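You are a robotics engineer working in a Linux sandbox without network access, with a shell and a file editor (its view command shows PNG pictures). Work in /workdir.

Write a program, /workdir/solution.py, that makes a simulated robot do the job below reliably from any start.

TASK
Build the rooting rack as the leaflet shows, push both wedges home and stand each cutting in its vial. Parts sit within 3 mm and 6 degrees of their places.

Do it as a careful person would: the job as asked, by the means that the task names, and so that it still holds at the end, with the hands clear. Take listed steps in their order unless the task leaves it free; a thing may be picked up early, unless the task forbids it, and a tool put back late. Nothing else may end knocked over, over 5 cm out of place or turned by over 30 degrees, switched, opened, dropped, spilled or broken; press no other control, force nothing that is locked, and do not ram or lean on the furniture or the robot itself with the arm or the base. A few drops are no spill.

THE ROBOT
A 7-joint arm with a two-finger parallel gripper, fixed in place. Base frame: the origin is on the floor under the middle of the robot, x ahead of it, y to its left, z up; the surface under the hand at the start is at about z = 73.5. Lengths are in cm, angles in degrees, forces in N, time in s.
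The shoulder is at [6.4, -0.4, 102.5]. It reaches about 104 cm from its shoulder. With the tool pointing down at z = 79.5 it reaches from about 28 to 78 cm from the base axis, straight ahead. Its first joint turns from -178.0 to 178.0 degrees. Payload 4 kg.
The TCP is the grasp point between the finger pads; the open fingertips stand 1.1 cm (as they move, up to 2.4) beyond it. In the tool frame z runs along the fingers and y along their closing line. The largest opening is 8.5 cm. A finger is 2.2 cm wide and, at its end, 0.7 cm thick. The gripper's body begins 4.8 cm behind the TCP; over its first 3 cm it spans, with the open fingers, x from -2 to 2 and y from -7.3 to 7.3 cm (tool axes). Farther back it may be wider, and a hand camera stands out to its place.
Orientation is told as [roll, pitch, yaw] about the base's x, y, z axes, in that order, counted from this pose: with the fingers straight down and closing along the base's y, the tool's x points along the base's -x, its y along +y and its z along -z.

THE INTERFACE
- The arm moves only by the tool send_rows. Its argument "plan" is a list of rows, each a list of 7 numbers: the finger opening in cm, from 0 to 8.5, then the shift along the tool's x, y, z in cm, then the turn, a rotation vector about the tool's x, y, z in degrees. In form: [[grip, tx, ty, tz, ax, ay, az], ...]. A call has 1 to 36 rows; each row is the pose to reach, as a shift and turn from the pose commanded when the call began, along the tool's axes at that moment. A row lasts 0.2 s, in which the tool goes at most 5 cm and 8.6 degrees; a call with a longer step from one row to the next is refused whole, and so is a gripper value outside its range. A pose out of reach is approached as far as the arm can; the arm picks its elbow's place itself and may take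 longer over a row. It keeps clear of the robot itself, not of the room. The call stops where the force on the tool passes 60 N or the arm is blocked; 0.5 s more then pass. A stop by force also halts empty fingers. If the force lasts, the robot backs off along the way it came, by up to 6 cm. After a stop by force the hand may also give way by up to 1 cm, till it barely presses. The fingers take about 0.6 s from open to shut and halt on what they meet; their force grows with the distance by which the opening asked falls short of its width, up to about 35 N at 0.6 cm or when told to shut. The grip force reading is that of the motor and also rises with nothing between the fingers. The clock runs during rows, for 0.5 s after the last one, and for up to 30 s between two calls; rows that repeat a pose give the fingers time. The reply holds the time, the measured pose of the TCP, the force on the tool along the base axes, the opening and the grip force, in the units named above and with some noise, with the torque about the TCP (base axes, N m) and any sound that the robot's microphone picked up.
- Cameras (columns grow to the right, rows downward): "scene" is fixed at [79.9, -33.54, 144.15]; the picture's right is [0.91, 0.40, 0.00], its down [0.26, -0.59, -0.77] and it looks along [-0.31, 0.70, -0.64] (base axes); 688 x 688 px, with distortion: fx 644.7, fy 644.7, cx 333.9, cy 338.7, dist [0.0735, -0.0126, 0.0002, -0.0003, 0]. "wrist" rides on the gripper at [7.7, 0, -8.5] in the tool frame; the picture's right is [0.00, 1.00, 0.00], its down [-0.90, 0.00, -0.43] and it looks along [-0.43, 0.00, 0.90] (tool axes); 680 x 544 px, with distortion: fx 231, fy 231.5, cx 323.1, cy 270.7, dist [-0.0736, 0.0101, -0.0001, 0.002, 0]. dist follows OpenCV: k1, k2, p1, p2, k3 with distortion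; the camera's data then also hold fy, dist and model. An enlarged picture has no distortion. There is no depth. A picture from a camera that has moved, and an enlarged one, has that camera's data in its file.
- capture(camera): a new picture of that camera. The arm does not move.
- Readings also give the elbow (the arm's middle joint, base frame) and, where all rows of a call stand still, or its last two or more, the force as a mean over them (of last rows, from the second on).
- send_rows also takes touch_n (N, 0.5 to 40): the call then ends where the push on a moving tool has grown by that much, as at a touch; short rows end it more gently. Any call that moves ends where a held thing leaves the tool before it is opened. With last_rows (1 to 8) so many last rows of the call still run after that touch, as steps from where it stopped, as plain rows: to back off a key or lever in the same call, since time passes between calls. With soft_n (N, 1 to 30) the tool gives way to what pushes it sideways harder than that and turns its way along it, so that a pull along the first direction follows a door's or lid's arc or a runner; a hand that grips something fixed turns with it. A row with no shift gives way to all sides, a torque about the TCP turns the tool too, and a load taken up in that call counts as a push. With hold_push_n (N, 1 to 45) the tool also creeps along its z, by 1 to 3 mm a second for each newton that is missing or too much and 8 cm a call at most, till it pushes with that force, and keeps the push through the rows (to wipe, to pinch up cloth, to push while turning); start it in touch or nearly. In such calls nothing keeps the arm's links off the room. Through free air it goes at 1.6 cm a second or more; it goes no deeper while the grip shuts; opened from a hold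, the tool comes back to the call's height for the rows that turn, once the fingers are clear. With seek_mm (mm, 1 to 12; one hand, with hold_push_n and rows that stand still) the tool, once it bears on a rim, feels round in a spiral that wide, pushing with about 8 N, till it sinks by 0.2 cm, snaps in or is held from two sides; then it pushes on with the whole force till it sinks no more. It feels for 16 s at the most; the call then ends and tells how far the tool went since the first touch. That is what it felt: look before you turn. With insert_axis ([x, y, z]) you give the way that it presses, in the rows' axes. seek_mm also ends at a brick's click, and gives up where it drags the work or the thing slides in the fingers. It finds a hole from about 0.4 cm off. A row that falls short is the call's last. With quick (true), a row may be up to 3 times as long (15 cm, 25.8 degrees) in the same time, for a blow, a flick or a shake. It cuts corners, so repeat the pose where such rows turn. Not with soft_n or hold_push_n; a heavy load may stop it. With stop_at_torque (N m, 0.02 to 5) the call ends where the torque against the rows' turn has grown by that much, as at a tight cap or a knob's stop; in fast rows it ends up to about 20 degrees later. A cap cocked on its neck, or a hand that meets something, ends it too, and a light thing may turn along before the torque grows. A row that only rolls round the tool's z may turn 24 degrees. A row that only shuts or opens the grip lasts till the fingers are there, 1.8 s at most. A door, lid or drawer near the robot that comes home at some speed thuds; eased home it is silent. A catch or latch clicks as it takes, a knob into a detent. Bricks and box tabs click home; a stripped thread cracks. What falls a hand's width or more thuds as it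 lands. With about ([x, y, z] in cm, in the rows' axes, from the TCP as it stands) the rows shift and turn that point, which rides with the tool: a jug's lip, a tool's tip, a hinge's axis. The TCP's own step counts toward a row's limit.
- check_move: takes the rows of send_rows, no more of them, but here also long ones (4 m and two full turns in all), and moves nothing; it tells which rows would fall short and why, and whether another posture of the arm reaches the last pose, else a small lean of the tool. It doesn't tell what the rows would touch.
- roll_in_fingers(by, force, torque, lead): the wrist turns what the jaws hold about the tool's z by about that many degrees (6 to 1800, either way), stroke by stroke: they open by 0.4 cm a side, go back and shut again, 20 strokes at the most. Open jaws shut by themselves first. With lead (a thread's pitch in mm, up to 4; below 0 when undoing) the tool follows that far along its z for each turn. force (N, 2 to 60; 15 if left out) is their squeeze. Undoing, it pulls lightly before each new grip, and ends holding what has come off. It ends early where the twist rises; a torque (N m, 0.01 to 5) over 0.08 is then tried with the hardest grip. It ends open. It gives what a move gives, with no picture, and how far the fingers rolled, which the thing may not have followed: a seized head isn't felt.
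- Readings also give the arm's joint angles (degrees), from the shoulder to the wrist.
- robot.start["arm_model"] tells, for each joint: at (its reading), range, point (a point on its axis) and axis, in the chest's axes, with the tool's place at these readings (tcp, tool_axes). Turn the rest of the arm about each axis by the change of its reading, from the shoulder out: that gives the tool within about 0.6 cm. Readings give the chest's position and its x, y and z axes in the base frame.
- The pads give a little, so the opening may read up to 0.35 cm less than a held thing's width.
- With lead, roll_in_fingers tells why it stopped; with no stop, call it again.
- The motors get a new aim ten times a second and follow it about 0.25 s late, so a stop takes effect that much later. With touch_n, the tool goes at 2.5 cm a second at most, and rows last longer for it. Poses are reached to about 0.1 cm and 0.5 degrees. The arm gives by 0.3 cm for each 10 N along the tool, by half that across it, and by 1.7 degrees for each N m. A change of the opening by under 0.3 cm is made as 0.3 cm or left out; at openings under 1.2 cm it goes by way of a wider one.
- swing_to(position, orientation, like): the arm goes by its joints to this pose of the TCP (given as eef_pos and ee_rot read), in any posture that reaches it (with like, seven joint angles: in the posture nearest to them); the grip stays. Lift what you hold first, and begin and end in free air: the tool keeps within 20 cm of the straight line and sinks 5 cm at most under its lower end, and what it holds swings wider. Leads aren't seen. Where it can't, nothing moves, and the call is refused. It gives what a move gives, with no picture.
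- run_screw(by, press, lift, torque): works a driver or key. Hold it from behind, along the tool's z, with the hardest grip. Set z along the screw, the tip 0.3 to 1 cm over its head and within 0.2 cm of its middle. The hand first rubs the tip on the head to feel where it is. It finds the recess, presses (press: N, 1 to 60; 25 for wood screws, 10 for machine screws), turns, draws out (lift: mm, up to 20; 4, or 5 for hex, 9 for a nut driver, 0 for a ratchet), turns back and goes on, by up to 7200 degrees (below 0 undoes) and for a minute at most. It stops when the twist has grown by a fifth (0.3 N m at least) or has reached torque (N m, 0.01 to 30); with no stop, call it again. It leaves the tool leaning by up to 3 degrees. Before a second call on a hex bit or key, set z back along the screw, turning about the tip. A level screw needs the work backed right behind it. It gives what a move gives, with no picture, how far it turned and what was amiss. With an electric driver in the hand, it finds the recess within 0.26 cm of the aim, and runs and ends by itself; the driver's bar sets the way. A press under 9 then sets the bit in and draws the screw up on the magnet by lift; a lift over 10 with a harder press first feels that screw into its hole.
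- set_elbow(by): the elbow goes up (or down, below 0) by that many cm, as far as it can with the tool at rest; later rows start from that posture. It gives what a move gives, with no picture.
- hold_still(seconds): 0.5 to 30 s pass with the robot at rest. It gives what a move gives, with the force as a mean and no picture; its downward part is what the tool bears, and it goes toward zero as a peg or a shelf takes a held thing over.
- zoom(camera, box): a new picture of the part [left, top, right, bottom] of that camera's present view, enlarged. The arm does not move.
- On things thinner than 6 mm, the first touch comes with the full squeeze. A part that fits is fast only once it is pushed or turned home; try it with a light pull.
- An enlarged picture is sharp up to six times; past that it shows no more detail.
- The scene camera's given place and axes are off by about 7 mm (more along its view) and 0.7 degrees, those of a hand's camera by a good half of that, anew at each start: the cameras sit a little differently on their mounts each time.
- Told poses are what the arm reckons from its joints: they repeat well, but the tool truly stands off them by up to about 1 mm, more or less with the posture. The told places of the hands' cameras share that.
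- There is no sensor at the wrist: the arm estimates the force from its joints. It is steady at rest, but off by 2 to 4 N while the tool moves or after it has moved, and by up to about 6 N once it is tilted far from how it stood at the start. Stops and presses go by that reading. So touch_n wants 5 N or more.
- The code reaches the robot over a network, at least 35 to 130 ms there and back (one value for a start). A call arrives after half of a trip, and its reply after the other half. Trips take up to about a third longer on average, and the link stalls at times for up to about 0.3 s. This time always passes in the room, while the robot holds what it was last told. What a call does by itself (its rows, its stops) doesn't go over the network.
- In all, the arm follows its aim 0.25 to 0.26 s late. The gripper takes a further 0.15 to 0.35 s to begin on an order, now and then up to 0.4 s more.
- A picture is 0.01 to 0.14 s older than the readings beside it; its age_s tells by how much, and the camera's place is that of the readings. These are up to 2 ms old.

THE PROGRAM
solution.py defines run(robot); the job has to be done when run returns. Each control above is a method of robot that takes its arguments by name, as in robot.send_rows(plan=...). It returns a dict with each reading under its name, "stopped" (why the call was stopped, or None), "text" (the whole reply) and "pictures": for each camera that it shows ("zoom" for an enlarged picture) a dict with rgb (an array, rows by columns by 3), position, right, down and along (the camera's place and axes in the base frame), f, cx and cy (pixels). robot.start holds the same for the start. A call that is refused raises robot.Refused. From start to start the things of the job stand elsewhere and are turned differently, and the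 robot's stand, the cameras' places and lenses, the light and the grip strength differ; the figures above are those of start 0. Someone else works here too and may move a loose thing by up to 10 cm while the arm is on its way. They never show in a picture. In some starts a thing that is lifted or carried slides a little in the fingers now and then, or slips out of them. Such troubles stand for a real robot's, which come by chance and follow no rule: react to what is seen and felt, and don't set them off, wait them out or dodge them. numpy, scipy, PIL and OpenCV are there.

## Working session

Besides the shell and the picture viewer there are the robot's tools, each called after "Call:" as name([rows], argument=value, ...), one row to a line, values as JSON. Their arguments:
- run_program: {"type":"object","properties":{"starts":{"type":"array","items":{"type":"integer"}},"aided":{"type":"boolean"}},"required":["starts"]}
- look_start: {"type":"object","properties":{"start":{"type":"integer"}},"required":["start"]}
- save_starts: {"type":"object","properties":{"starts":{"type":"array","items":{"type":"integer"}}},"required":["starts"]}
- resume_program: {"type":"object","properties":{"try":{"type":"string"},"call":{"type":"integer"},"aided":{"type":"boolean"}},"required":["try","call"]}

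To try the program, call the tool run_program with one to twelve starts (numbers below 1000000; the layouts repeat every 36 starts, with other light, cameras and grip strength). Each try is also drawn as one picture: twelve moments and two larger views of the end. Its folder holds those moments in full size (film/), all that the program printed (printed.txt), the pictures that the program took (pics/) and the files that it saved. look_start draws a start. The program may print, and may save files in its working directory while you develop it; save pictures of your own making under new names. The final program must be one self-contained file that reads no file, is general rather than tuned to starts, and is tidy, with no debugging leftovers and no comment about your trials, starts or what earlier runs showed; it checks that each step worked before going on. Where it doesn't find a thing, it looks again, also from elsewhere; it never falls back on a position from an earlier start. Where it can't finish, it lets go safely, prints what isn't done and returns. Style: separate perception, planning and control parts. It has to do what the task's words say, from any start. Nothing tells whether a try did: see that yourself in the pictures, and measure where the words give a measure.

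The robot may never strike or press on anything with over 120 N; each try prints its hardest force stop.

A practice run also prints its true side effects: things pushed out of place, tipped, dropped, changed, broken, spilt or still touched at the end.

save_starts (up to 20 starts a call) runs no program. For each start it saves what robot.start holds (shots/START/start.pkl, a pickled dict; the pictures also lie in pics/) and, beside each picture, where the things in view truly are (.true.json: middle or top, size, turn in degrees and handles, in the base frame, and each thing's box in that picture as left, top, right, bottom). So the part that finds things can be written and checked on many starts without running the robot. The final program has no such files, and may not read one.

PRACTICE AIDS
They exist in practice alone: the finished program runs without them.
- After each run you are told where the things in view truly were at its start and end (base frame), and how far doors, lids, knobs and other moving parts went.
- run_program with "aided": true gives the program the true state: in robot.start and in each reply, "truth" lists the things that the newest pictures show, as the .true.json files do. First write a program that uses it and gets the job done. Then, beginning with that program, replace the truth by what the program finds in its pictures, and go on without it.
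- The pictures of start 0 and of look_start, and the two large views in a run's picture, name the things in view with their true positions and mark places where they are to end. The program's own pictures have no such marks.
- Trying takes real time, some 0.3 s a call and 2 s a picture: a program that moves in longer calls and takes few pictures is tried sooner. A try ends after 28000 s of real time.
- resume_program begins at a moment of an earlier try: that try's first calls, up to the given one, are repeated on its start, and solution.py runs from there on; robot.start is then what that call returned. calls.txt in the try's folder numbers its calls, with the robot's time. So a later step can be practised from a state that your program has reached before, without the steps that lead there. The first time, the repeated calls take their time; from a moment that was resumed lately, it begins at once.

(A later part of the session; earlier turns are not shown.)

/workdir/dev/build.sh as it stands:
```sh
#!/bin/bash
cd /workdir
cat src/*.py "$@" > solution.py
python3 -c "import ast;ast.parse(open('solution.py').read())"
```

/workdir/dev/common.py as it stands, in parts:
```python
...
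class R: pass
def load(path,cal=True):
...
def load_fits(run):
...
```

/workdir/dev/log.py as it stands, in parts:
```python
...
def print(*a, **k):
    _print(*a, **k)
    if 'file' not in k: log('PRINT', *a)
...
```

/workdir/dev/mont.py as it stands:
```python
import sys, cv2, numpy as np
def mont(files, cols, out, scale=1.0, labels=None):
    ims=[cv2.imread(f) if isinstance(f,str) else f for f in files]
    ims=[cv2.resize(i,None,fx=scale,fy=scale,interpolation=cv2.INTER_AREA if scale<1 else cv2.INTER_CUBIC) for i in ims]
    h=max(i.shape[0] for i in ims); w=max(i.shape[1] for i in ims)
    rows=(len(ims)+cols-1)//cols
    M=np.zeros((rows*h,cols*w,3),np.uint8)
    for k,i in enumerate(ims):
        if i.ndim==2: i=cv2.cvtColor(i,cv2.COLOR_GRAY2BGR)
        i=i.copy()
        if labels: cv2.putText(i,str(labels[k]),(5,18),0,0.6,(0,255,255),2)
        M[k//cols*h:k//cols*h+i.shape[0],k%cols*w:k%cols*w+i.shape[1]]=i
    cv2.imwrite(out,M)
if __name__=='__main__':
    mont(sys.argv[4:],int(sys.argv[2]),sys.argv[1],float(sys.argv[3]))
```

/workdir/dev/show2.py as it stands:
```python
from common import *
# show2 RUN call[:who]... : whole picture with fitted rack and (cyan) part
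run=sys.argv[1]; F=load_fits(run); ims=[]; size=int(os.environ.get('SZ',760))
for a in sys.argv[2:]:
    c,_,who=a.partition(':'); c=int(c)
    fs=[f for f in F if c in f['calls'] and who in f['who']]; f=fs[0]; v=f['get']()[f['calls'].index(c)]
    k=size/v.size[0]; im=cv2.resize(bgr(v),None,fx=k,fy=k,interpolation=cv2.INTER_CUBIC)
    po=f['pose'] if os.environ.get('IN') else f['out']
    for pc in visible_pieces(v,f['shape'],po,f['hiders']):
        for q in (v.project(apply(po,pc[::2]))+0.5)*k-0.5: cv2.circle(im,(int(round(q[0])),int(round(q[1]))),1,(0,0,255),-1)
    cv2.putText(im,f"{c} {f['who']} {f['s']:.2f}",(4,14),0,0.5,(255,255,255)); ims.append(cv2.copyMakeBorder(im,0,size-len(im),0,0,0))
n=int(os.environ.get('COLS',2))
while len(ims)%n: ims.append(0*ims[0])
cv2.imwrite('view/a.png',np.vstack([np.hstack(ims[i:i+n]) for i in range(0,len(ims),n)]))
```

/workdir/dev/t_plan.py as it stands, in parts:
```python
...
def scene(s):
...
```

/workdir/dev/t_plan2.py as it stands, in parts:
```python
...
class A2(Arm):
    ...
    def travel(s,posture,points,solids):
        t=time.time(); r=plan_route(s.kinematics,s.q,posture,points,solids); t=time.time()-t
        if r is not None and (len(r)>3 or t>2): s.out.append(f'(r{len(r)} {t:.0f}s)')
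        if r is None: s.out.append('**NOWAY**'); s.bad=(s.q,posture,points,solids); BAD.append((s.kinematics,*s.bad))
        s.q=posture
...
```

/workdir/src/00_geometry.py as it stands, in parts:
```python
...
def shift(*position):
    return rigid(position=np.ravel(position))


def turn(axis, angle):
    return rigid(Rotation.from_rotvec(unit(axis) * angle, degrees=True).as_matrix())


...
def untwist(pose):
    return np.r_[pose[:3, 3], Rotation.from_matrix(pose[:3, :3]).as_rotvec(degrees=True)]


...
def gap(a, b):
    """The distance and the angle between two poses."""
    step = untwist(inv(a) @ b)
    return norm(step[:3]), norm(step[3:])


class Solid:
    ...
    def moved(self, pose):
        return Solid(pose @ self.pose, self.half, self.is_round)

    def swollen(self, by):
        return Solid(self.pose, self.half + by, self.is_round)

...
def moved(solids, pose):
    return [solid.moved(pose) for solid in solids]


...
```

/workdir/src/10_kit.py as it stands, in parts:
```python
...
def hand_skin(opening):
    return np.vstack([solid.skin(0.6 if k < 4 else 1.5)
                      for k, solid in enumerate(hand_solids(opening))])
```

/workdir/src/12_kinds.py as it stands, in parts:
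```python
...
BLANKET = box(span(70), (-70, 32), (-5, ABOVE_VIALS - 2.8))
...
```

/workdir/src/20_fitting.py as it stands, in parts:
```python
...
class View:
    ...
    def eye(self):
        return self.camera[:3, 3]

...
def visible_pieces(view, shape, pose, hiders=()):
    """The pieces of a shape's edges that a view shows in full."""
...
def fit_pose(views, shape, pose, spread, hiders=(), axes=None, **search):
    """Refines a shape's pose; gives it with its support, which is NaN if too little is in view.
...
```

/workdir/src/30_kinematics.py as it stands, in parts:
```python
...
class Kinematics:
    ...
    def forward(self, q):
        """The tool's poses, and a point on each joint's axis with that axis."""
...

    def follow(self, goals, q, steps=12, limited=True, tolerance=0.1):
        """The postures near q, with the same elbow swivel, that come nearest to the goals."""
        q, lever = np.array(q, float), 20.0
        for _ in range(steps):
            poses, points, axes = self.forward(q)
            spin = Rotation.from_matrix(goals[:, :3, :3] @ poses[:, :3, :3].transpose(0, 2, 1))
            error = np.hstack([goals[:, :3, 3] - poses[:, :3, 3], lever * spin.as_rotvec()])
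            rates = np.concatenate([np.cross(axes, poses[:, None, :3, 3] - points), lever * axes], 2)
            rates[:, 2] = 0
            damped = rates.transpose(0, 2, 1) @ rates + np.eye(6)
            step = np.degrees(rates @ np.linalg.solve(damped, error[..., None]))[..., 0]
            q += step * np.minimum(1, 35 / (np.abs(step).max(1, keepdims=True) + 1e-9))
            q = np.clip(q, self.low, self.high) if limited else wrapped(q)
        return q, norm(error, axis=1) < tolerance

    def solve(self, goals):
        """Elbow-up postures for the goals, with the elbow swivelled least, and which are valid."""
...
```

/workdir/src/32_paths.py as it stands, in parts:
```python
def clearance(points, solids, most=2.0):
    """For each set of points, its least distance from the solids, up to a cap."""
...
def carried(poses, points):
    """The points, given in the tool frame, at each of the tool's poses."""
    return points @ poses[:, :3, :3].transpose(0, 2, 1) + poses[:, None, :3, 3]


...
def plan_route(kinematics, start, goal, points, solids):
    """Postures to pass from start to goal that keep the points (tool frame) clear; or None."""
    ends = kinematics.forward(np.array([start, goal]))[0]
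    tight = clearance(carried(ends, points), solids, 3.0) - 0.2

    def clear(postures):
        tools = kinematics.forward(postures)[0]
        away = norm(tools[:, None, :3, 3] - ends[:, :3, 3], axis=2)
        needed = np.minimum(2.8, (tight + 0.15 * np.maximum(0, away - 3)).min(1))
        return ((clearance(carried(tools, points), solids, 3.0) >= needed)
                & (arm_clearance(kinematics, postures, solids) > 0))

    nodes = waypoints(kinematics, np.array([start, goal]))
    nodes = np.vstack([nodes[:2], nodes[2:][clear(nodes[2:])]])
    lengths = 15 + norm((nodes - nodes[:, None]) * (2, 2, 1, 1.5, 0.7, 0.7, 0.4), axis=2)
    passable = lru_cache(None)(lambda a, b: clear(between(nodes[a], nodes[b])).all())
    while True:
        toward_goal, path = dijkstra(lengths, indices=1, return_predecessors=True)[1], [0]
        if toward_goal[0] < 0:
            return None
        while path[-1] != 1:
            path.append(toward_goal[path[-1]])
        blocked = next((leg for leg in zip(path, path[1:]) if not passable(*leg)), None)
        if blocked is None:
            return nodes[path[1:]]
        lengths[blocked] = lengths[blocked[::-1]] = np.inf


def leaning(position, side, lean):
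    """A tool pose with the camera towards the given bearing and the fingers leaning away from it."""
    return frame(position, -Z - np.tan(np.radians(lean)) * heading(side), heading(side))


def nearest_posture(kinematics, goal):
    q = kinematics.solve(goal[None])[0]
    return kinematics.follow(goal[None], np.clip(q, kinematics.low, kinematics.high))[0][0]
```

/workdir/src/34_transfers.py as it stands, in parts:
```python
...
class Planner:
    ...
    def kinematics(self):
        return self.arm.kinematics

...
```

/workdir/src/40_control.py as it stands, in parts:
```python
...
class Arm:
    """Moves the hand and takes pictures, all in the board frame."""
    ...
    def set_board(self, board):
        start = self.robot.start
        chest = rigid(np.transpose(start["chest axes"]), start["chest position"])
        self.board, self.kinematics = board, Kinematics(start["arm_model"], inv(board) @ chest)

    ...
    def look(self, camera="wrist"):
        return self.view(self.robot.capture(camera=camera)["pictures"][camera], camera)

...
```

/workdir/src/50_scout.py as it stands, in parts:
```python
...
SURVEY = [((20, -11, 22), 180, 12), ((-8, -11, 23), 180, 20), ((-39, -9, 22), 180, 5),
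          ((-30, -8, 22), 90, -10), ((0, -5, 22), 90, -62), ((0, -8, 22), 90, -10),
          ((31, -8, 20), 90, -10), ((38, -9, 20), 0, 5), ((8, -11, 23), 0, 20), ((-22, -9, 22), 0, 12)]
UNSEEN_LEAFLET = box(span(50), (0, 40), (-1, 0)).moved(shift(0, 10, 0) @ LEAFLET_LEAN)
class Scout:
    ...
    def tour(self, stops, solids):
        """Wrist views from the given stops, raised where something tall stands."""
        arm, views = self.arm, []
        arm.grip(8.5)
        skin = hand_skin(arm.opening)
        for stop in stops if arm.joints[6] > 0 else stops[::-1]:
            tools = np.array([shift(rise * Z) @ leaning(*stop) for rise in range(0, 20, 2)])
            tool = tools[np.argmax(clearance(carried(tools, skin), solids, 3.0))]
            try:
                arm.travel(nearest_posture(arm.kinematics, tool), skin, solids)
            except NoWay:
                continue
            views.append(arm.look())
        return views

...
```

```bash
cd /workdir; sed -n 184,275p runs/023_start1/log.txt | cut -c1-150
```

```text
#129 PLAN top rail ('top rail', array([  0. , -17.5,   1.2]), '>', array([0., 0., 8.]), True, np.float64(5.0), 20, 20, np.float64(2.9))
#130   send_ n1  t180 [-2.07 -3.52 15.06] F [-0.7 -1.5 -0.2] g 6.23 0.1 
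#131   swing n0  t186 [ -5.79 -16.79  19.42] F [-0.5 -1.5 -0.3] g 6.23 0.0 
#132   swing n0  t191 [ -2.65 -17.49  14.6 ] F [ 0.2 -1.5 -0.5] g 6.23 0.1 
#134  fit confirm RAIL [133, 134] [-0.   -0.01 -0.    0.    0.    0.01] s0.96 at [ -0.   -17.51   1.2 ]
#134  fit confirm RAIL [133, 134] [-0.   -0.01  0.    0.    0.    0.01] s0.96 at [ -0.   -17.51   1.2 ]
#134  share confirm top rail 0.77
#134  fit review VIAL [133] [-0.  0.  0.  0.  0.  0.] s0.57 at [  0.7  -10.74   0.  ]
#134  share review vial 0.83
#135   send_ n5 {'touch_n': 8.0} t195 [ -2.58 -17.54   5.85] F [-0.3 -2.6 -0.3] g 6.23 0.0 
#137  fit confirm RAIL [136, 137] [ 0.03 -0.01  0.    0.    0.   -0.  ] s0.95 at [  0.02 -17.52   1.2 ]
#137  fit confirm RAIL [136, 137] [ 0.03 -0.01  0.    0.    0.   -0.  ] s0.95 at [  0.02 -17.52   1.2 ]
#137  share confirm top rail 0.77
#138   send_ n2 {'touch_n': 8.0} t197 [ -2.57 -17.52   3.35] F [-1.5 -1.7 -0.1] g 6.23 0.0 
#139   send_ n1  t198 [ -2.57 -17.51   3.33] F [-1.  -1.7 -0.5] g 4.99 22.3 
#140   send_ n3  t200 [ -2.62 -17.49   4.93] F [-0.4 -1.9 -1.9] g 4.99 22.5 
#141   send_ n4  t201 [ -2.57 -17.52  14.87] F [-0.6 -2.3 -0.4] g 4.99 22.1 
#142   send_ n1  t202 [ -2.59 -17.51  16.98] F [-0.1 -1.9 -0.9] g 4.99 22.3 
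#143   send_ n10  t204 [-2.64 -0.01 14.84] F [-0.2 -2.2 -0.7] g 4.99 22.8 
#147  fit in_hand RAIL [144, 145, 147] [ 0.    0.   -0.05 -0.02  0.01 -0.1 ] s0.82 at [-0.05 -0.01 12.71]
#147  fit in_hand RAIL [144, 145, 147] [ 0.01  0.   -0.06 -0.02  0.03 -0.14] s0.83 at [-0.05 -0.01 12.72]
#148   send_ n1 {'touch_n': 8.0} t206 [-2.61 -0.05 13.82] F [-1.  -1.8 -1. ] g 4.99 22.2 
#151  fit follow_rack rack [149, 150, 151] [-0.22  0.05  0.    0.    0.    0.23] s0.17 at [-0.22  0.05  0.  ]
#151  fit follow_rack rack [149, 150, 151] [-0.59  1.82  0.    0.    0.   -0.11] s0.16 at [-0.59  1.82  0.  ]
#154  fit at_rack rack [149] [-0.04 -0.02  0.   -0.    0.    0.  ] s0.21 at [-0.01 -0.04 -0.01]
#154  fit at_rack rack [150] [ 0.01  0.    0.   -0.   -0.    0.  ] s0.18 at [0.   0.01 0.  ]
#154  fit at_rack rack [151] [ 0.09  0.12  0.   -0.    0.   -0.  ] s0.09 at [0.07 0.09 0.1 ]
#154  fit at_rack rack [153] [ 0.14 -0.1   0.    0.   -0.    0.  ] s0.43 at [ 0.14 -0.05  0.08]
#154  fit at_rack rack [154] [ 0.23 -0.05 -0.    0.   -0.    0.  ] s0.48 at [ 0.18 -0.13  0.04]
#154  fit in_hand RAIL [149, 150, 151, 153] [-0.01 -0.02 -0.01 -0.01  0.32 -0.04] s0.42 at [-0.03 -0.07 11.69]
#154  fit in_hand RAIL [149, 150, 151, 153] [-0.01 -0.01 -0.01 -0.02  0.32 -0.09] s0.43 at [-0.03 -0.06 11.69]
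#155   send_ n2  t208 [-2.82  0.02 13.17] F [ 0.2 -1.6 -1. ] g 4.99 22.6 
#156   send_ n22 {'touch_n': 6} t210 [-2.81  0.11 12.91] F [-1.4 -2.2 -0.3] g 4.99 23.0 stopped in row 6: the force on the tool changed by as much as 
#159  fit follow_rack rack [157, 158, 159] [-0.13  0.22  0.    0.    0.    0.17] s0.13 at [-0.13  0.22  0.  ]
#159  fit follow_rack rack [157, 158, 159] [-0.14 -0.06  0.    0.    0.   -0.4 ] s0.14 at [-0.14 -0.06  0.  ]
#162  fit at_rack rack [157] [ 0.11  0.01 -0.    0.    0.   -0.  ] s0.17 at [0.01 0.11 0.01]
#162  fit at_rack rack [158] [ 0.05 -0.    0.    0.    0.   -0.  ] s0.12 at [-0.    0.05 -0.  ]
#162  fit at_rack rack [159] [ 0.06 -0.02 -0.   -0.    0.    0.  ] s0.05 at [-0.01  0.06 -0.02]
#162  fit at_rack rack [161] [ 0.35 -0.08  0.    0.   -0.   -0.  ] s0.36 at [ 0.28 -0.21  0.06]
#162  fit at_rack rack [162] [-0.12 -0.24  0.    0.   -0.   -0.  ] s0.21 at [0.02 0.19 0.19]
#162  fit in_hand RAIL [157, 158, 159, 161] [-0.02 -0.06 -0.05  0.05  0.    0.1 ] s0.52 at [-0.21  0.06 10.84]
#162  fit in_hand RAIL [157, 158, 159, 161] [-0.02 -0.06 -0.05  0.08  0.03  0.11] s0.53 at [-0.21  0.07 10.84]
#163   send_ n1  t212 [-2.97  0.24 13.07] F [-0.3 -2.  -1.9] g 4.99 22.6 
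#164   send_ n22 {'touch_n': 6} t213 [-2.96  0.38 12.93] F [-1.2 -1.2 -0.5] g 4.99 21.9 stopped in row 6: the force on the tool changed by as much as 
#167  fit follow_rack rack [165, 166, 167] [-0.09 -0.11  0.    0.    0.    0.2 ] s0.14 at [-0.09 -0.11  0.  ]
#167  fit follow_rack rack [165, 166, 167] [-0.09 -0.29  0.    0.    0.   -0.12] s0.14 at [-0.09 -0.29  0.  ]
#170  fit at_rack rack [165] [-0.09 -0.19  0.    0.   -0.   -0.  ] s0.17 at [-0.1  -0.09 -0.16]
#170  fit at_rack rack [166] [-0.09 -0.19  0.   -0.    0.    0.  ] s0.12 at [-0.1  -0.09 -0.16]
#170  fit at_rack rack [167] [-0.05 -0.02  0.   -0.   -0.    0.  ] s0.09 at [-0.01 -0.05 -0.02]
#170  fit at_rack rack [169] [ 0.34 -0.08 -0.    0.    0.    0.  ] s0.34 at [ 0.28 -0.21  0.06]
#170  fit at_rack rack [170] [ 0.18 -0.14 -0.    0.    0.    0.  ] s0.25 at [ 0.19 -0.06  0.11]
#170  fit in_hand RAIL [165, 166, 167, 169] [-0.13  0.1   0.04 -0.03  0.49  0.05] s0.42 at [-0.24  0.43 10.86]
#170  fit in_hand RAIL [165, 166, 167, 169] [-0.14  0.1   0.02 -0.09  0.56  0.07] s0.43 at [-0.23  0.43 10.87]
#171   send_ n1  t215 [-2.96  0.23 13.07] F [-0.6 -1.6 -1.9] g 4.99 22.5 
#172   send_ n22 {'touch_n': 6} t217 [-2.94  0.24 12.93] F [-0.2 -1.7  0.3] g 4.99 22.8 stopped in row 5: the force on the tool changed by as much as 
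#175  fit follow_rack rack [173, 174, 175] [-0.07 -0.04  0.    0.    0.   -0.5 ] s0.15 at [-0.07 -0.05  0.  ]
#175  fit follow_rack rack [173, 174, 175] [-0.08  1.6   0.    0.    0.   -0.16] s0.16 at [-0.09  1.6   0.  ]
#178  fit at_rack rack [173] [-0.06 -0.03  0.   -0.   -0.    0.  ] s0.17 at [-0.01 -0.06 -0.02]
#178  fit at_rack rack [174] [ 0. -0. -0.  0.  0. -0.] s0.15 at [-0.  0. -0.]
#178  fit at_rack rack [175] [ 0.   -0.01  0.    0.   -0.   -0.  ] s0.09 at [-0.    0.   -0.01]
#178  fit at_rack rack [177] [ 0.45 -0.09 -0.    0.    0.    0.  ] s0.40 at [ 0.36 -0.27  0.07]
#178  fit at_rack rack [178] [ 0.42 -0.09 -0.    0.    0.    0.  ] s0.53 at [ 0.34 -0.26  0.07]
#178  fit in_hand RAIL [173, 174, 175, 177] [ 0.09 -0.01  0.    0.02 -0.07  0.04] s0.46 at [-0.3   0.28 10.83]
#178  fit in_hand RAIL [173, 174, 175, 177] [ 0.15  0.01 -0.07  0.05  0.03  0.08] s0.48 at [-0.38  0.29 10.87]
#179   send_ n1  t219 [-3.18  0.13 13.11] F [-0.5 -1.6 -0.4] g 4.99 22.9 
#180   send_ n22 {'touch_n': 6} t221 [-3.23  0.21 12.91] F [ 0.6 -0.8 -0.8] g 4.99 22.0 stopped in row 7: the force on the tool changed by as much as 
#183  fit follow_rack rack [181, 182, 183] [-0.26 -0.11  0.    0.    0.   -0.22] s0.14 at [-0.26 -0.11  0.  ]
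#183  fit follow_rack rack [181, 182, 183] [-0.26  0.28  0.    0.    0.   -0.18] s0.14 at [-0.26  0.27  0.  ]
#186  fit at_rack rack [181] [-0.   -0.01 -0.    0.    0.   -0.  ] s0.16 at [-0.   -0.   -0.01]
#186  fit at_rack rack [182] [ 0.01 -0.02  0.   -0.   -0.    0.  ] s0.13 at [-0.01  0.01 -0.02]
#186  fit at_rack rack [183] [ 0.09  0.22 -0.   -0.   -0.   -0.  ] s0.12 at [0.11 0.09 0.18]
#186  fit at_rack rack [185] [-0.21  0.25  0.    0.    0.    0.  ] s0.18 at [-0.26  0.04 -0.19]
#186  fit at_rack rack [186] [ 0.11 -0.04 -0.    0.    0.    0.  ] s0.21 at [ 0.1  -0.06  0.03]
#186  fit in_hand RAIL [181, 182, 183, 185] [-0.01  0.01 -0.05  0.    0.39 -0.03] s0.49 at [-0.59  0.23 10.86]
#186  fit in_hand RAIL [181, 182, 183, 185] [-0.01  0.01 -0.05 -0.01  0.41 -0.03] s0.50 at [-0.6   0.23 10.87]
#187   send_ n1  t222 [-3.31  0.01 13.08] F [ 0.2 -1.8 -1.1] g 4.99 22.3 
#188   send_ n22 {'touch_n': 6} t224 [-3.32 -0.02 12.9 ] F [ 0.1 -1.  -0.4] g 4.99 22.5 stopped in row 6: the force on the tool changed by as much as 
#191  fit follow_rack rack [189, 190, 191] [-0.1   0.22  0.    0.    0.   -0.33] s0.14 at [-0.1   0.22  0.  ]
#191  fit follow_rack rack [189, 190, 191] [-0.36  1.57  0.    0.    0.    0.21] s0.16 at [-0.35  1.57  0.  ]
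#194  fit at_rack rack [189] [ 0.03 -0.   -0.    0.    0.    0.  ] s0.16 at [-0.    0.03 -0.  ]
#194  fit at_rack rack [190] [ 0.02  0.01 -0.    0.    0.    0.  ] s0.12 at [0.01 0.02 0.01]
#194  fit at_rack rack [191] [-0.07 -0.18 -0.   -0.   -0.    0.  ] s0.09 at [-0.1  -0.07 -0.15]
#194  fit at_rack rack [193] [ 0.05  0.17  0.   -0.    0.   -0.  ] s0.11 at [-0.04 -0.11 -0.13]
#194  fit at_rack rack [194] [ 0.2   0.02  0.   -0.    0.   -0.  ] s0.17 at [ 0.13 -0.15 -0.01]
#194  fit in_hand RAIL [189, 190, 191, 193] [-0.02  0.03 -0.11 -0.04 -0.16 -0.08] s0.46 at [-0.7   0.04 10.97]
#194  fit in_hand RAIL [189, 190, 191, 193] [-0.03  0.03 -0.13 -0.08 -0.11 -0.1 ] s0.46 at [-0.7   0.03 10.98]
#195   send_ n1  t226 [-3.39  0.39 13.  ] F [-0.3 -2.  -0.8] g 4.99 22.5 
#196   send_ n22 {'touch_n': 6} t227 [-3.38  0.41 12.91] F [-0.8 -1.3  0.5] g 4.99 22.6 stopped in row 5: the force on the tool changed by as much as 
#199  fit follow_rack rack [197, 198, 199] [-0.04  0.4   0.    0.    0.   -0.45] s0.15 at [-0.04  0.4   0.  ]
#199  fit follow_rack rack [197, 198, 199] [-0.28  1.74  0.    0.    0.   -0.13] s0.17 at [-0.26  1.74  0.  ]
#202  fit at_rack rack [197] [ 0.05 -0.02  0.   -0.    0.   -0.  ] s0.19 at [-0.01  0.05 -0.01]
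#202  fit at_rack rack [198] [ 0.03  0.    0.   -0.    0.   -0.  ] s0.12 at [0.   0.03 0.  ]
```

```bash
cd /workdir; sed -n 89,122p runs/023_start6/log.txt | cut -c1-150; echo ...; sed -n 148,172p runs/023_start6/log.txt | cut -c1-170
```

```text
#65 PLAN right cheek ('cheek', array([22.5 ,  1.5 ,  1.36]), '>', array([13.8,  0. ,  2. ]), True, np.float64(1.2), 0, 0, np.float64(0.1))
#66   send_ n1  t112 [-13.76  -0.03  14.82] F [ 0.6 -0.2  1.9] g 2.45 0.1 
#67   send_ n2  t113 [-13.83  -0.01  18.94] F [ 1.6 -0.1  0.8] g 2.45 0.0 
#68   swing n0  t115 [22.52  1.47 14.88] F [-1.4  0.8 -0.2] g 2.45 0.1 
#70  fit confirm CHEEK [69, 70] [ 0.01 -0.02  0.    0.    0.   -0.29] s0.55 at [22.51  1.48  1.36]
#70  fit confirm CHEEK [69, 70] [ 0.01 -0.02  0.    0.    0.   -0.25] s0.55 at [22.51  1.48  1.36]
#70  share confirm cheek 0.99
#70  fit review WEDGE [69] [-0.   -0.06  0.    0.    0.    0.59] s0.89 at [ 20.5  -10.29   0.  ]
#70  share review wedge nan
#70  fit review CUTTING [69] [-0.02 -0.03 -0.01 -0.    0.83 -1.43] s0.83 at [35.66 -9.2   1.49]
#70  share review purple cutting 0.63
#70  fit review CUTTING [69] [ 0.    0.03  0.01  0.   -2.75 -1.35] s0.83 at [29.06 -4.79  1.65]
#70  share review yellow cutting nan
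#71   send_ n2 {'touch_n': 8.0} t118 [22.49  1.48 11.45] F [-0.6  0.3  0.2] g 2.45 0.0 
#73  fit confirm CHEEK [72, 73] [-0.   -0.    0.    0.    0.    0.13] s0.63 at [22.51  1.48  1.36]
#73  fit confirm CHEEK [72, 73] [-0.   -0.    0.    0.    0.    0.15] s0.63 at [22.51  1.48  1.36]
#73  share confirm cheek 0.78
#74   send_ n2 {'touch_n': 8.0} t120 [22.49  1.5   8.95] F [-0.2  0.1  1.3] g 2.45 0.1 
#75   send_ n1  t121 [22.49  1.47  9.07] F [ 0.4 -0.1  0.9] g 1.2 21.3 
#76   send_ n3  t122 [22.5   1.5  10.57] F [ 0.6  1.6 -0.6] g 1.2 0.0 
#77   send_ n4  t123 [22.5   1.48 21.36] F [0.9 1.6 0.3] g 1.2 22.5 
#78   send_ n4  t125 [13.82 -0.04 21.25] F [ 0.4 -1.1 -0.6] g 1.2 21.5 
#82  fit in_hand CHEEK [79, 80, 82] [-0.   -0.07 -0.04  0.04  0.14 -0.03] s0.37 at [13.75 -0.04 13.66]
#82  fit in_hand CHEEK [79, 80, 82] [-0.01 -0.08  1.5   0.16  0.38 -0.03] s0.70 at [13.74 -0.02 12.11]
#82 PRINT right cheek: the cheek has slid in the fingers
#83   send_ n1  t126 [13.8  -0.02 22.84] F [1.6 0.8 0.6] g 1.2 21.8 
#83 STEP right cheek real 139
#84   send_ n1  t127 [13.9   0.03 22.82] F [0.6 0.2 0.2] g 1.2 22.3 
#88  fit in_hand CHEEK [85, 86, 88] [-0.03  0.04  0.03  0.03 -0.08 -0.  ] s0.70 at [13.83  0.   13.65]
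#88  fit in_hand CHEEK [85, 86, 88] [-0.03  0.04  0.04  0.03 -0.06 -0.  ] s0.70 at [13.83  0.   13.64]
#89   send_ n5 {'touch_n': 8.0} t132 [13.83  0.04 13.23] F [1.  1.3 1.2] g 1.2 22.4 
#91  fit follow_rack rack [90, 91] [-0.02 -0.01  0.    0.    0.   -0.1 ] s0.80 at [-0.02  0.01  0.  ]
#91  fit follow_rack rack [90, 91] [-0.02 -0.02  0.    0.    0.   -0.1 ] s0.80 at [-0.02  0.01  0.  ]
#93  fit at_rack rack [90] [-0.03 -0.01  0.   -0.    0.    0.  ] s0.87 at [-0.03  0.01 -0.  ]
...
#106 PLAN slate ('slate', array([-33.5,   2.5,   0.4]), '>', array([ 0. , -3.5,  0.8]), True, np.float64(0.5), 0, 0, np.float64(0.8))
#107   send_ n1  t142 [13.78  0.08 14.88] F [-1.2 -1.2  1.9] g 1.75 0.0 
#108   send_ n2  t143 [13.79  0.07 18.9 ] F [0.7 0.4 1.4] g 1.75 0.2 
#109   swing n0  t146 [-35.5    2.44  14.91] F [ 0.2 -0.1  0.5] g 1.75 0.0 
#111  fit confirm SLATE [110, 111] [ 0.01 -0.02 -0.    0.    0.    0.06] s0.82 at [-33.49   2.48   0.4 ]
#111  fit confirm SLATE [110, 111] [-0.78 -0.02  0.    0.    0.    0.07] s0.65 at [-34.28   2.48   0.4 ]
#111  share confirm slate 0.25
#111  fit review WEDGE [110] [ 0.03 -0.    0.   -0.   -0.   -0.14] s0.93 at [-35.71   9.97  -0.3 ]
#111  share review wedge 0.92
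#112   send_ n4 {'touch_n': 8.0} t150 [-35.48   2.52   7.21] F [-0.5  1.2 -0.4] g 1.75 0.1 
#114  fit confirm SLATE [113, 114] [ 0.01 -0.01  0.    0.    0.   -0.06] s0.74 at [-33.48   2.48   0.4 ]
#114  fit confirm SLATE [113, 114] [-1.14 -0.01  0.    0.    0.   -0.03] s0.61 at [-34.63   2.47   0.4 ]
#114  share confirm slate 0.26
#115   send_ n2 {'touch_n': 8.0} t151 [-35.46   2.5    4.78] F [0.4 1.1 0.4] g 1.75 0.1 
#116   send_ n1  t153 [-35.46   2.5    4.78] F [0.  0.4 0.7] g 0.48 22.3 
#117   send_ n4  t154 [-35.52   2.42   6.27] F [-0.8 -0.3 -0.5] g 0.48 22.3 
#118   send_ n4  t156 [-35.45   2.48  16.82] F [0.4 1.3 1.8] g 0.0 20.2 stopped in row 4: the held thing left the tool; the commanded pose is 
#118 PRINT slate: it slipped out of the fingers
#119   send_ n1  t157 [-35.45   2.48  16.84] F [0.2 1.3 1.7] g 1.68 0.0 
#120   send_ n3  t158 [-35.44   2.45  19.78] F [-1.6 -0.7  1.5] g 1.68 0.1 
#121   send_ n1  t158 [-35.44   2.45  19.78] F [-1.6 -0.6  1.5] g 1.68 0.0 
#121 STEP slate real 179
#122   send_ n1  t160 [-35.44   2.45  19.77] F [-1.6 -0.6  1.4] g 8.52 0.2 
#123   swing n0  t163 [17.83 -8.97 22.96] F [-0.6  0.6  0.2] g 8.52 0.0 
#125   swing n0  t166 [-10.23  -8.98  24.02] F [-1.6 -0.4  0.5] g 8.52 0.0 
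```

```bash
cd /workdir; cat dev/t_plan2.py; cat > dev/t_tour.py <<'EOF'
from common import *
d=pickle.load(open('runs/023_start19/state26.pkl','rb')); r=R(); r.start=d['start']; arm=Arm(r)
for b in (d['board'], d['board']@shift(0.1,-0.26,0.69)@turn(Z,1.2)):
    arm.set_board(b); k=arm.kinematics; print(k.shoulder)
    for s in SURVEY:
        t=leaning(*s); q=nearest_posture(k,t); print(s,q,k.forward(q[None])[0][0][:3,3], k.solve(t[None]))
EOF
dev/py dev/t_tour.py | cut -c1-220; sed -n 8,14p runs/023_start19/calls.txt | cut -c1-300
```

```text
from t_plan import *
class A2(Arm):
    q=None; w=8.5
    joints=property(lambda s:s.q); width=property(lambda s:s.w)
    def travel(s,posture,points,solids):
        t=time.time(); r=plan_route(s.kinematics,s.q,posture,points,solids); t=time.time()-t
        if r is not None and (len(r)>3 or t>2): s.out.append(f'(r{len(r)} {t:.0f}s)')
        if r is None: s.out.append('**NOWAY**'); s.bad=(s.q,posture,points,solids); BAD.append((s.kinematics,*s.bad))
        s.q=posture
BAD=[]
def sim(s,verbose=True):
    arm,bench=scene(s); arm.__class__=A2; P=Planner(arm,bench); H=Hand(arm,bench,None,P); out=arm.out=[]; t0=time.time(); K=arm.kinematics
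    arm.q=nearest_posture(K,leaning(*SURVEY[-1]))
    def up(tool,q): arm.q=H.over(tool,K.follow(tool[None],q[None])[0][0])[1]
    for seat in rack_seats(list(CUTTINGS)):
        for k in range(6):
            m=P.next_move(seat)
            if m is None: out.append(f'**{seat.name} FAIL**'); break
            if isinstance(m,Nudge):
                arm.w=0; H.go_over(shift(3.5*Z)@m.part.pose@m.tool,m.posture)
                out.append(f'<nudge {m.part.kind.name[:3]} {m.stroke[:2].round(1)}>'); m.part.pose=m.goal; continue
            arm.w=m.width+PLAY; H.go_over(shift(3.5*Z)@m.part.pose@m.grasp,m.pick)
            d=f'{tilt(m.part.pose@m.grasp)}/{tilt(m.goal@m.grasp)}'+('v' if (m.goal@m.grasp)[2,0]<-0.6 else '')
            if verbose or not m.seat: out.append(f'{seat.name.split()[-1][:2]}{d}' if m.seat else f'[{m.part.kind.name[:3]} {m.width}]')
            H.move=m; arm.w=m.width; up(m.part.pose@m.grasp,m.pick); m.part.pose=None
            H.go_over(shift(m.seat.entry+Z if m.seat else 0*Z)@m.goal@m.grasp,m.place)
            H.move=None; arm.w=m.width+PLAY; up(m.goal@m.grasp@shift(0,0,-3),m.place)
            m.part.pose=m.goal if m.seat else shift(-max(0,apply(m.goal,m.part.kind.shape.skin)[:,2].min())*Z)@m.goal
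            if m.seat: m.part.fitted=True; break
    print(s,' '.join(out),round(time.time()-t0),flush=True)
if __name__=='__main__':
    for s in map(int,sys.argv[1:]): sim(s,bool(os.environ.get('V')))
    for K,q0,q1,pts,sol in BAD[:4]:
        po=K.forward(np.array([q0,q1]))[0]; print(q0.round(),q1.round(),po[:,:3,3],po[:,:3,2],clearance(carried(po,pts),sol,3.0),arm_clearance(K,np.array([q0,q1]),sol))
[-10.68 -63.75  28.11]
((20, -11, 22), 180, 12) [-70.34  41.5    0.    62.02  11.43  71.66 112.05] [ 20. -11.  22.] (array([[-70.34,  41.5 ,   0.  ,  62.02,  11.43,  71.66, 112.05]]), array([ True]))
((-8, -11, 23), 180, 20) [-37.34  34.59   0.    75.23  20.64  74.04  75.8 ] [ -8. -11.  23.] (array([[-37.34,  34.59,   0.  ,  75.23,  20.64,  74.04,  75.8 ]]), array([ True]))
((-39, -9, 22), 180, 5) [-16.23  48.6    0.    47.08   4.38  86.76  60.75] [-39.  -9.  22.] (array([[-16.23,  48.6 ,   0.  ,  47.08,   4.38,  86.76,  60.75]]), array([ True]))
((-30, -8, 22), 90, -10) [-24.87  35.06   0.    73.64   3.91  61.96 -21.82] [-30.  -8.  22.] (array([[-24.87,  35.06,   0.  ,  73.64,   3.91,  61.96, -21.82]]), array([ True]))
((0, -5, 22), 90, -62) [-64.86  28.74   0.   126.21  28.26 -38.99 -13.13] [ 0. -5. 22.] (array([[-64.86,  28.74,   0.  , 126.21,  28.26, -38.99, -13.13]]), array([ True]))
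((0, -8, 22), 90, -10) [-57.76  32.2    0.    78.76  -2.53  59.3   13.73] [ 0. -8. 22.] (array([[-57.76,  32.2 ,   0.  ,  78.76,  -2.53,  59.3 ,  13.73]]), array([ True]))
((31, -8, 20), 90, -10) [-85.1   54.99   0.    38.27  -6.52  79.11  40.76] [31. -8. 20.] (array([[-85.1 ,  54.99,   0.  ,  38.27,  -6.52,  79.11,  40.76]]), array([ True]))
((38, -9, 20), 0, 5) [-88.5   83.87   0.    14.    -4.18 111.   -49.49] [ 27.05 -20.21   1.27] (array([[-88.61,  66.79,   0.  ,  15.  ,  -3.31, 100.62, -47.  ]]), array([False]))
((8, -11, 23), 0, 20) [-74.61  45.13   0.    55.36 -17.33  89.68 -58.88] [  8. -11.  23.] (array([[-74.61,  45.13,   0.  ,  55.36, -17.33,  89.68, -58.88]]), array([ True]))
((-22, -9, 22), 0, 12) [-40.71  36.74   0.    70.98 -12.61  71.76 -90.52] [-22.  -9.  22.] (array([[-40.71,  36.74,   0.  ,  70.98, -12.61,  71.76, -90.52]]), array([ True]))
[-12.11 -63.25  27.42]
((20, -11, 22), 180, 12) [-70.61  41.51   0.    60.71  11.22  72.65 113.8 ] [ 20. -11.  22.] (array([[-70.61,  41.51,   0.  ,  60.71,  11.22,  72.65, 113.8 ]]), array([ True]))
((-8, -11, 23), 180, 20) [-37.6   33.35   0.    76.11  20.72  73.89  77.27] [ -8. -11.  23.] (array([[-37.6 ,  33.35,   0.  ,  76.11,  20.72,  73.89,  77.27]]), array([ True]))
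((-39, -9, 22), 180, 5) [-15.96  46.42   0.    50.15   4.42  85.79  61.61] [-39.  -9.  22.] (array([[-15.96,  46.42,   0.  ,  50.15,   4.42,  85.79,  61.61]]), array([ True]))
((-30, -8, 22), 90, -10) [-24.93  33.46   0.    75.2    3.67  61.94 -20.46] [-30.  -8.  22.] (array([[-24.93,  33.46,   0.  ,  75.2 ,   3.67,  61.94, -20.46]]), array([ True]))
((0, -5, 22), 90, -62) [-66.25  27.72   0.   125.83  32.71 -38.35 -15.83] [-0. -5. 22.] (array([[-66.25,  27.72,   0.  , 125.83,  32.71, -38.35, -15.83]]), array([ True]))
((0, -8, 22), 90, -10) [-58.24  31.65   0.    78.39  -2.83  60.3   15.49] [ 0. -8. 22.] (array([[-58.24,  31.65,   0.  ,  78.39,  -2.83,  60.3 ,  15.49]]), array([ True]))
((31, -8, 20), 90, -10) [-85.13  56.18   0.    34.52  -6.64  81.81  41.7 ] [31. -8. 20.] (array([[-85.13,  56.18,   0.  ,  34.52,  -6.64,  81.81,  41.7 ]]), array([ True]))
((38, -9, 20), 0, 5) [-88.32  84.63   0.    14.    -4.12 111.   -48.63] [ 26.16 -20.66  -0.18] (array([[-88.45,  66.42,   0.  ,  15.  ,  -3.21, 100.9 , -45.94]]), array([False]))
((8, -11, 23), 0, 20) [-74.81  45.39   0.    53.57 -17.08  91.54 -58.01] [  8. -11.  23.] (array([[-74.81,  45.39,   0.  ,  53.57, -17.08,  91.54, -58.01]]), array([ True]))
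((-22, -9, 22), 0, 12) [-40.97  35.61   0.    71.72 -12.58  72.44 -89.18] [-22.  -9.  22.] (array([[-40.97,  35.61,   0.  ,  71.72, -12.58,  72.44, -89.18]]), array([ True]))
8 7.9 s swing_to
9 7.9 s capture
10 11.0 s send_rows
11 12.2 s send_rows
12 12.2 s capture
13 17.6 s swing_to
14 17.6 s capture
```

```bash
cd /workdir; python3 - <<'EOF'
import re
def sub(f,a,b,n=1):
    s=open(f).read(); assert s.count(a)>=1,(f,a); open(f,'w').write(s.replace(a,b) if n==0 else s.replace(a,b,n))
sub('src/30_kinematics.py','''            damped = rates.transpose(0, 2, 1) @ rates + np.eye(6)
            step = np.degrees(rates @ np.linalg.solve(damped, error[..., None]))[..., 0]
''','''            step = self.joint_step(rates, error)
            stuck = ((q <= self.low) & (step < 0)) | ((q >= self.high) & (step > 0))
            if limited and stuck.any():
                step = self.joint_step(rates * ~stuck[..., None], error)
''')
sub('src/30_kinematics.py','''    def follow(self''','''    @staticmethod
    def joint_step(rates, error):
        damped = rates.transpose(0, 2, 1) @ rates + np.eye(6)
        return np.degrees(rates @ np.linalg.solve(damped, error[..., None]))[..., 0]

    def follow(self''')
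sub('src/32_paths.py','''    tight = clearance(carried(ends, points), solids, 3.0) - 0.2
''','''    tight = clearance(carried(ends, points), solids, 3.0) - 0.2
    if tight[1] < -0.2:
        return None
''')
sub('src/32_paths.py','''def nearest_posture(kinematics, goal):
    q = kinematics.solve(goal[None])[0]
    return kinematics.follow(goal[None], np.clip(q, kinematics.low, kinematics.high))[0][0]
''','''def lookout(kinematics, tool, points, solids):
    """The posture that comes nearest to a tool pose, raised where something tall stands."""
    goals = np.array([shift(rise * Z) @ tool for rise in range(0, 20, 2)])
    q = np.clip(kinematics.solve(goals)[0], kinematics.low, kinematics.high)
    q = kinematics.follow(goals, q)[0]
    return q[np.argmax(clearance(carried(kinematics.forward(q)[0], points), solids, 3.0))]
''')
sub('src/50_scout.py','''            tools = np.array([shift(rise * Z) @ leaning(*stop) for rise in range(0, 20, 2)])
            tool = tools[np.argmax(clearance(carried(tools, skin), solids, 3.0))]
            try:
                arm.travel(nearest_posture(arm.kinematics, tool), skin, solids)
            except NoWay:
                continue
            views.append(arm.look())
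''','''            with suppress(NoWay):
                arm.travel(lookout(arm.kinematics, leaning(*stop), skin, solids), skin, solids)
                views.append(arm.look())
''')
sub('src/50_scout.py','"""Wrist views from the given stops, raised where something tall stands."""','"""Wrist views from those of the stops that the arm can get to."""')
EOF
dev/build.sh; sed -i 's/nearest_posture(K,leaning(\*SURVEY\[-1\]))/lookout(K,leaning(*SURVEY[-1]),hand_skin(8.5),[BLANKET])/' dev/t_plan2.py; cat dev/t_plan.py | head -40
cat > dev/t_tour.py <<'EOF'
from t_plan import *
for s in range(26):
    try: arm,bench=scene(s)
    except Exception as e: continue
    k=arm.kinematics; o=[]
    for st in SURVEY:
        t=leaning(*st); q=lookout(k,t,hand_skin(8.5),[BLANKET.swollen(2.0), UNSEEN_LEAFLET]); p=k.forward(q[None])[0][0]; g=gap(p,t)
        if g[0]>0.5 or g[1]>2: o.append(f'{st[0]}->{p[:3,3].round()} {g[1]:.0f}')
    print(s,*o)
EOF
dev/py dev/t_tour.py | cut -c1-200
```

```text
from common import *
import json, tab
NAMES={'purple':'trade','green':'pothos','red':'coleus','yellow':'philo'}
def scene(s):
    st=pickle.load(open(f'shots/{s}/start.pkl','rb')); T=tab.things(s); b=tab.base(T)
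    r=R(); r.start=st; arm=Arm(r); arm.set_board(shift(*b['centre'][:2],74.4)@turn(Z,b['yaw']))
    bench=Bench(); lx=-3
    for t in T:
        c=apply(inv(arm.board),t['centre']); yaw=t['yaw']-b['yaw']
        for p in bench.parts:
            if p.pose is None and NAMES.get(p.kind.name.split()[0],p.kind.name) in t['name']:
                p.pose=shift(c)@turn(Z,yaw)@turn(X,t['tilt'])@shift(0,0,-{'wedge':1,'vial':5.5}.get(p.kind.name,1.55))
                if p.kind is VIALS and t['tilt']>45: lx=max(lx,c[0]+28)
                break
    bench.leaflet=shift(lx,14,0)@LEAFLET_LEAN
    return arm,bench
def tilt(T): return round(angle_between(T[:3,2],-Z))
if __name__=='__main__':
  for s in map(int,sys.argv[1:]):
    arm,bench=scene(s); P=Planner(arm,bench); out=[]; t0=time.time()
    for seat in rack_seats(list(CUTTINGS)):
        for k in range(5):
            m=P.next_move(seat)
            if isinstance(m,Nudge): out.append(f'<nudge {m.part.kind.name[:3]} {m.stroke.round(1)}>'); m.part.pose=m.goal; continue
            final=m and m.seat
            if m is None: out.append(f'**{seat.name} FAIL**'); break
            d=f'{tilt(m.part.pose@m.grasp)}/{tilt(m.goal@m.grasp)}:{m.cost:.1f}'
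            out.append(f'{seat.name.split()[-1][:2]}{d}' if final else f'[{m.part.kind.name[:3]}>{m.goal[0,3]:.0f},{m.goal[1,3]:.0f} {d}]')
            m.part.pose=m.goal if final else shift(-max(0,apply(m.goal,m.part.kind.shape.skin)[:,2].min())*Z)@m.goal
            if final: m.part.fitted=True; break
    print(s,' '.join(out),round(time.time()-t0),flush=True)
0
1 (0, -5, 22)->[ 1. -4. 22.] 6
2
3 (38, -9, 20)->[ 37. -10.  20.] 4
4 (0, -5, 22)->[ 3. -2. 21.] 11
5 (-39, -9, 22)->[-39.  -9.  22.] 3
6 (0, -5, 22)->[ 0. -3. 24.] 12
7
8
9 (0, -5, 22)->[ 0. -3. 23.] 8
10 (0, -5, 22)->[ 0. -4. 22.] 5
11
12 (-39, -9, 22)->[-36. -13.  23.] 6
13 (0, -5, 22)->[ 1. -4. 23.] 7
14 (0, -5, 22)->[ 0. -4. 23.] 6
15 (0, -5, 22)->[-0. -4. 23.] 6
16 (0, -5, 22)->[ 0. -4. 22.] 5
17 (0, -5, 22)->[ 0. -4. 22.] 5
18 (0, -5, 22)->[ 0. -4. 22.] 5
19 (38, -9, 20)->[ 32. -16.  22.] 6
20 (38, -9, 20)->[ 33. -15.  22.] 7
21 (0, -5, 22)->[-0. -4. 23.] 6
22 (-39, -9, 22)->[-39.  -9.  22.] 3
23 (0, -5, 22)->[-0. -4. 22.] 5
24 (0, -5, 22)->[ 0. -4. 22.] 5
25 (38, -9, 20)->[ 34. -13.  21.] 7
```

```bash
cd /workdir; dev/build.sh; cat > dev/t_rack.py <<'EOF'
from common import *
run=sys.argv[1]; F=load_fits(run)
for c in map(int,sys.argv[2:]):
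    ih=[f for f in F if f['who']=='in_hand' and c in f['calls']][0]; calls=ih['calls']
    load=[s.swollen(0.1) for s in moved(ih['shape'].opaque,ih['pose'])]
    for f in F:
        if f['who'] in('follow_rack','at_rack') and f['calls'][0] in calls:
            vs=f['get'](); H=f['hiders']+load
            out,s=fit_pose(vs,f['shape'],f['pose'],f['spread'],H,f['axes'])
            A=f['axes']; print(f['who'],f['calls'],[len(visible_pieces(v,f['shape'],f['pose'],H)) for v in vs],untwist(inv(A)@out@A),round(s,2),'was',round(f['s'],2))
EOF
dev/py dev/t_rack.py 023_start1 149; dev/py dev/t_rack.py 023_start19 50 155 212 218 224 230; SZ=500 COLS=3 dev/py dev/show2.py 023_start19 212:follow 213:follow 215:at_rack 218:follow 219:follow 221:at_rack
```

```text
follow_rack [149, 150, 151] [0, 0, 0] [0. 0. 0. 0. 0. 0.] nan was 0.17
follow_rack [149, 150, 151] [0, 0, 0] [0. 0. 0. 0. 0. 0.] nan was 0.16
at_rack [149] [0] [ 0.  0.  0. -0.  0.  0.] nan was 0.21
at_rack [150] [0] [ 0.  0.  0. -0. -0.  0.] nan was 0.18
at_rack [151] [0] [ 0.  0.  0. -0.  0. -0.] nan was 0.09
at_rack [153] [69] [ 0.14 -0.1   0.    0.   -0.    0.  ] 0.63 was 0.43
at_rack [154] [59] [ 0.22 -0.05  0.    0.   -0.    0.  ] 0.74 was 0.48
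follow_rack [50, 51] [103, 12] [ 0.02 -0.06  0.    0.    0.    0.05] 0.9 was 0.8
follow_rack [50, 51] [103, 12] [ 0.03 -0.06  0.    0.    0.    0.04] 0.9 was 0.8
at_rack [50] [103] [ 0.02  0.04  0.    0.   -0.   -0.  ] 0.95 was 0.9
at_rack [51] [12] [ 0.02  0.06  0.   -0.    0.    0.  ] 0.51 was 0.3
at_rack [53] [43] [ 0.17  0.36 -0.    0.    0.    0.  ] 0.91 was 0.8
follow_rack [155, 156, 157] [0, 0, 0] [0. 0. 0. 0. 0. 0.] nan was 0.16
follow_rack [155, 156, 157] [0, 0, 0] [0. 0. 0. 0. 0. 0.] nan was 0.17
at_rack [155] [0] [ 0.  0.  0. -0.  0.  0.] nan was 0.19
at_rack [156] [0] [ 0.  0.  0. -0. -0. -0.] nan was nan
at_rack [157] [0] [ 0.  0.  0.  0. -0. -0.] nan was 0.13
at_rack [159] [60] [ 0.49  0.22  0.   -0.    0.   -0.  ] 0.63 was 0.22
at_rack [160] [80] [ 0.42  0.27  0.   -0.    0.   -0.  ] 0.64 was 0.48
follow_rack [212, 213] [61, 50] [-0.16 -0.15  0.    0.    0.    0.4 ] 0.54 was 0.53
follow_rack [212, 213] [61, 50] [-0.16 -0.15  0.    0.    0.    0.43] 0.54 was 0.54
at_rack [212] [62] [-0.01 -0.   -0.    0.   -0.    0.  ] 0.58 was 0.58
at_rack [213] [49] [ 0.  0.  0. -0. -0.  0.] 0.49 was 0.49
at_rack [215] [111] [ 0.35  0.27  0.   -0.    0.    0.  ] 0.62 was 0.62
follow_rack [218, 219] [66, 49] [ 0.68 -0.01  0.    0.    0.    0.06] 0.44 was 0.44
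follow_rack [218, 219] [66, 49] [ 0.68 -0.01  0.    0.    0.    0.07] 0.44 was 0.44
at_rack [218] [64] [ 0.01  0.02 -0.   -0.    0.    0.  ] 0.54 was 0.53
at_rack [219] [46] [-0.   -0.01  0.    0.    0.   -0.  ] 0.31 was 0.3
at_rack [221] [109] [ 0.32  0.2  -0.    0.    0.   -0.  ] 0.53 was 0.54
follow_rack [224, 225] [66, 49] [-0.58 -0.    0.    0.    0.    0.08] 0.52 was 0.52
follow_rack [224, 225] [66, 49] [-0.58 -0.    0.    0.    0.    0.1 ] 0.52 was 0.52
at_rack [224] [60] [-0.01 -0.01 -0.    0.   -0.   -0.  ] 0.57 was 0.56
at_rack [225] [43] [-0.01  0.   -0.    0.   -0.   -0.  ] 0.5 was 0.49
at_rack [227] [106] [ 0.33  0.24  0.    0.   -0.    0.  ] 0.53 was 0.51
follow_rack [230, 231] [61, 38] [-0.07  0.04  0.    0.    0.   -0.22] 0.3 was 0.26
follow_rack [230, 231] [61, 38] [ 1.09  0.    0.    0.    0.   -0.08] 0.49 was 0.45
at_rack [230] [60] [ 0.    0.01  0.    0.   -0.    0.  ] 0.59 was 0.58
at_rack [231] [40] [ 0.01 -0.    0.   -0.    0.    0.  ] 0.32 was 0.28
at_rack [233] [102] [ 0.3   0.17 -0.    0.   -0.   -0.  ] 0.47 was 0.48
```

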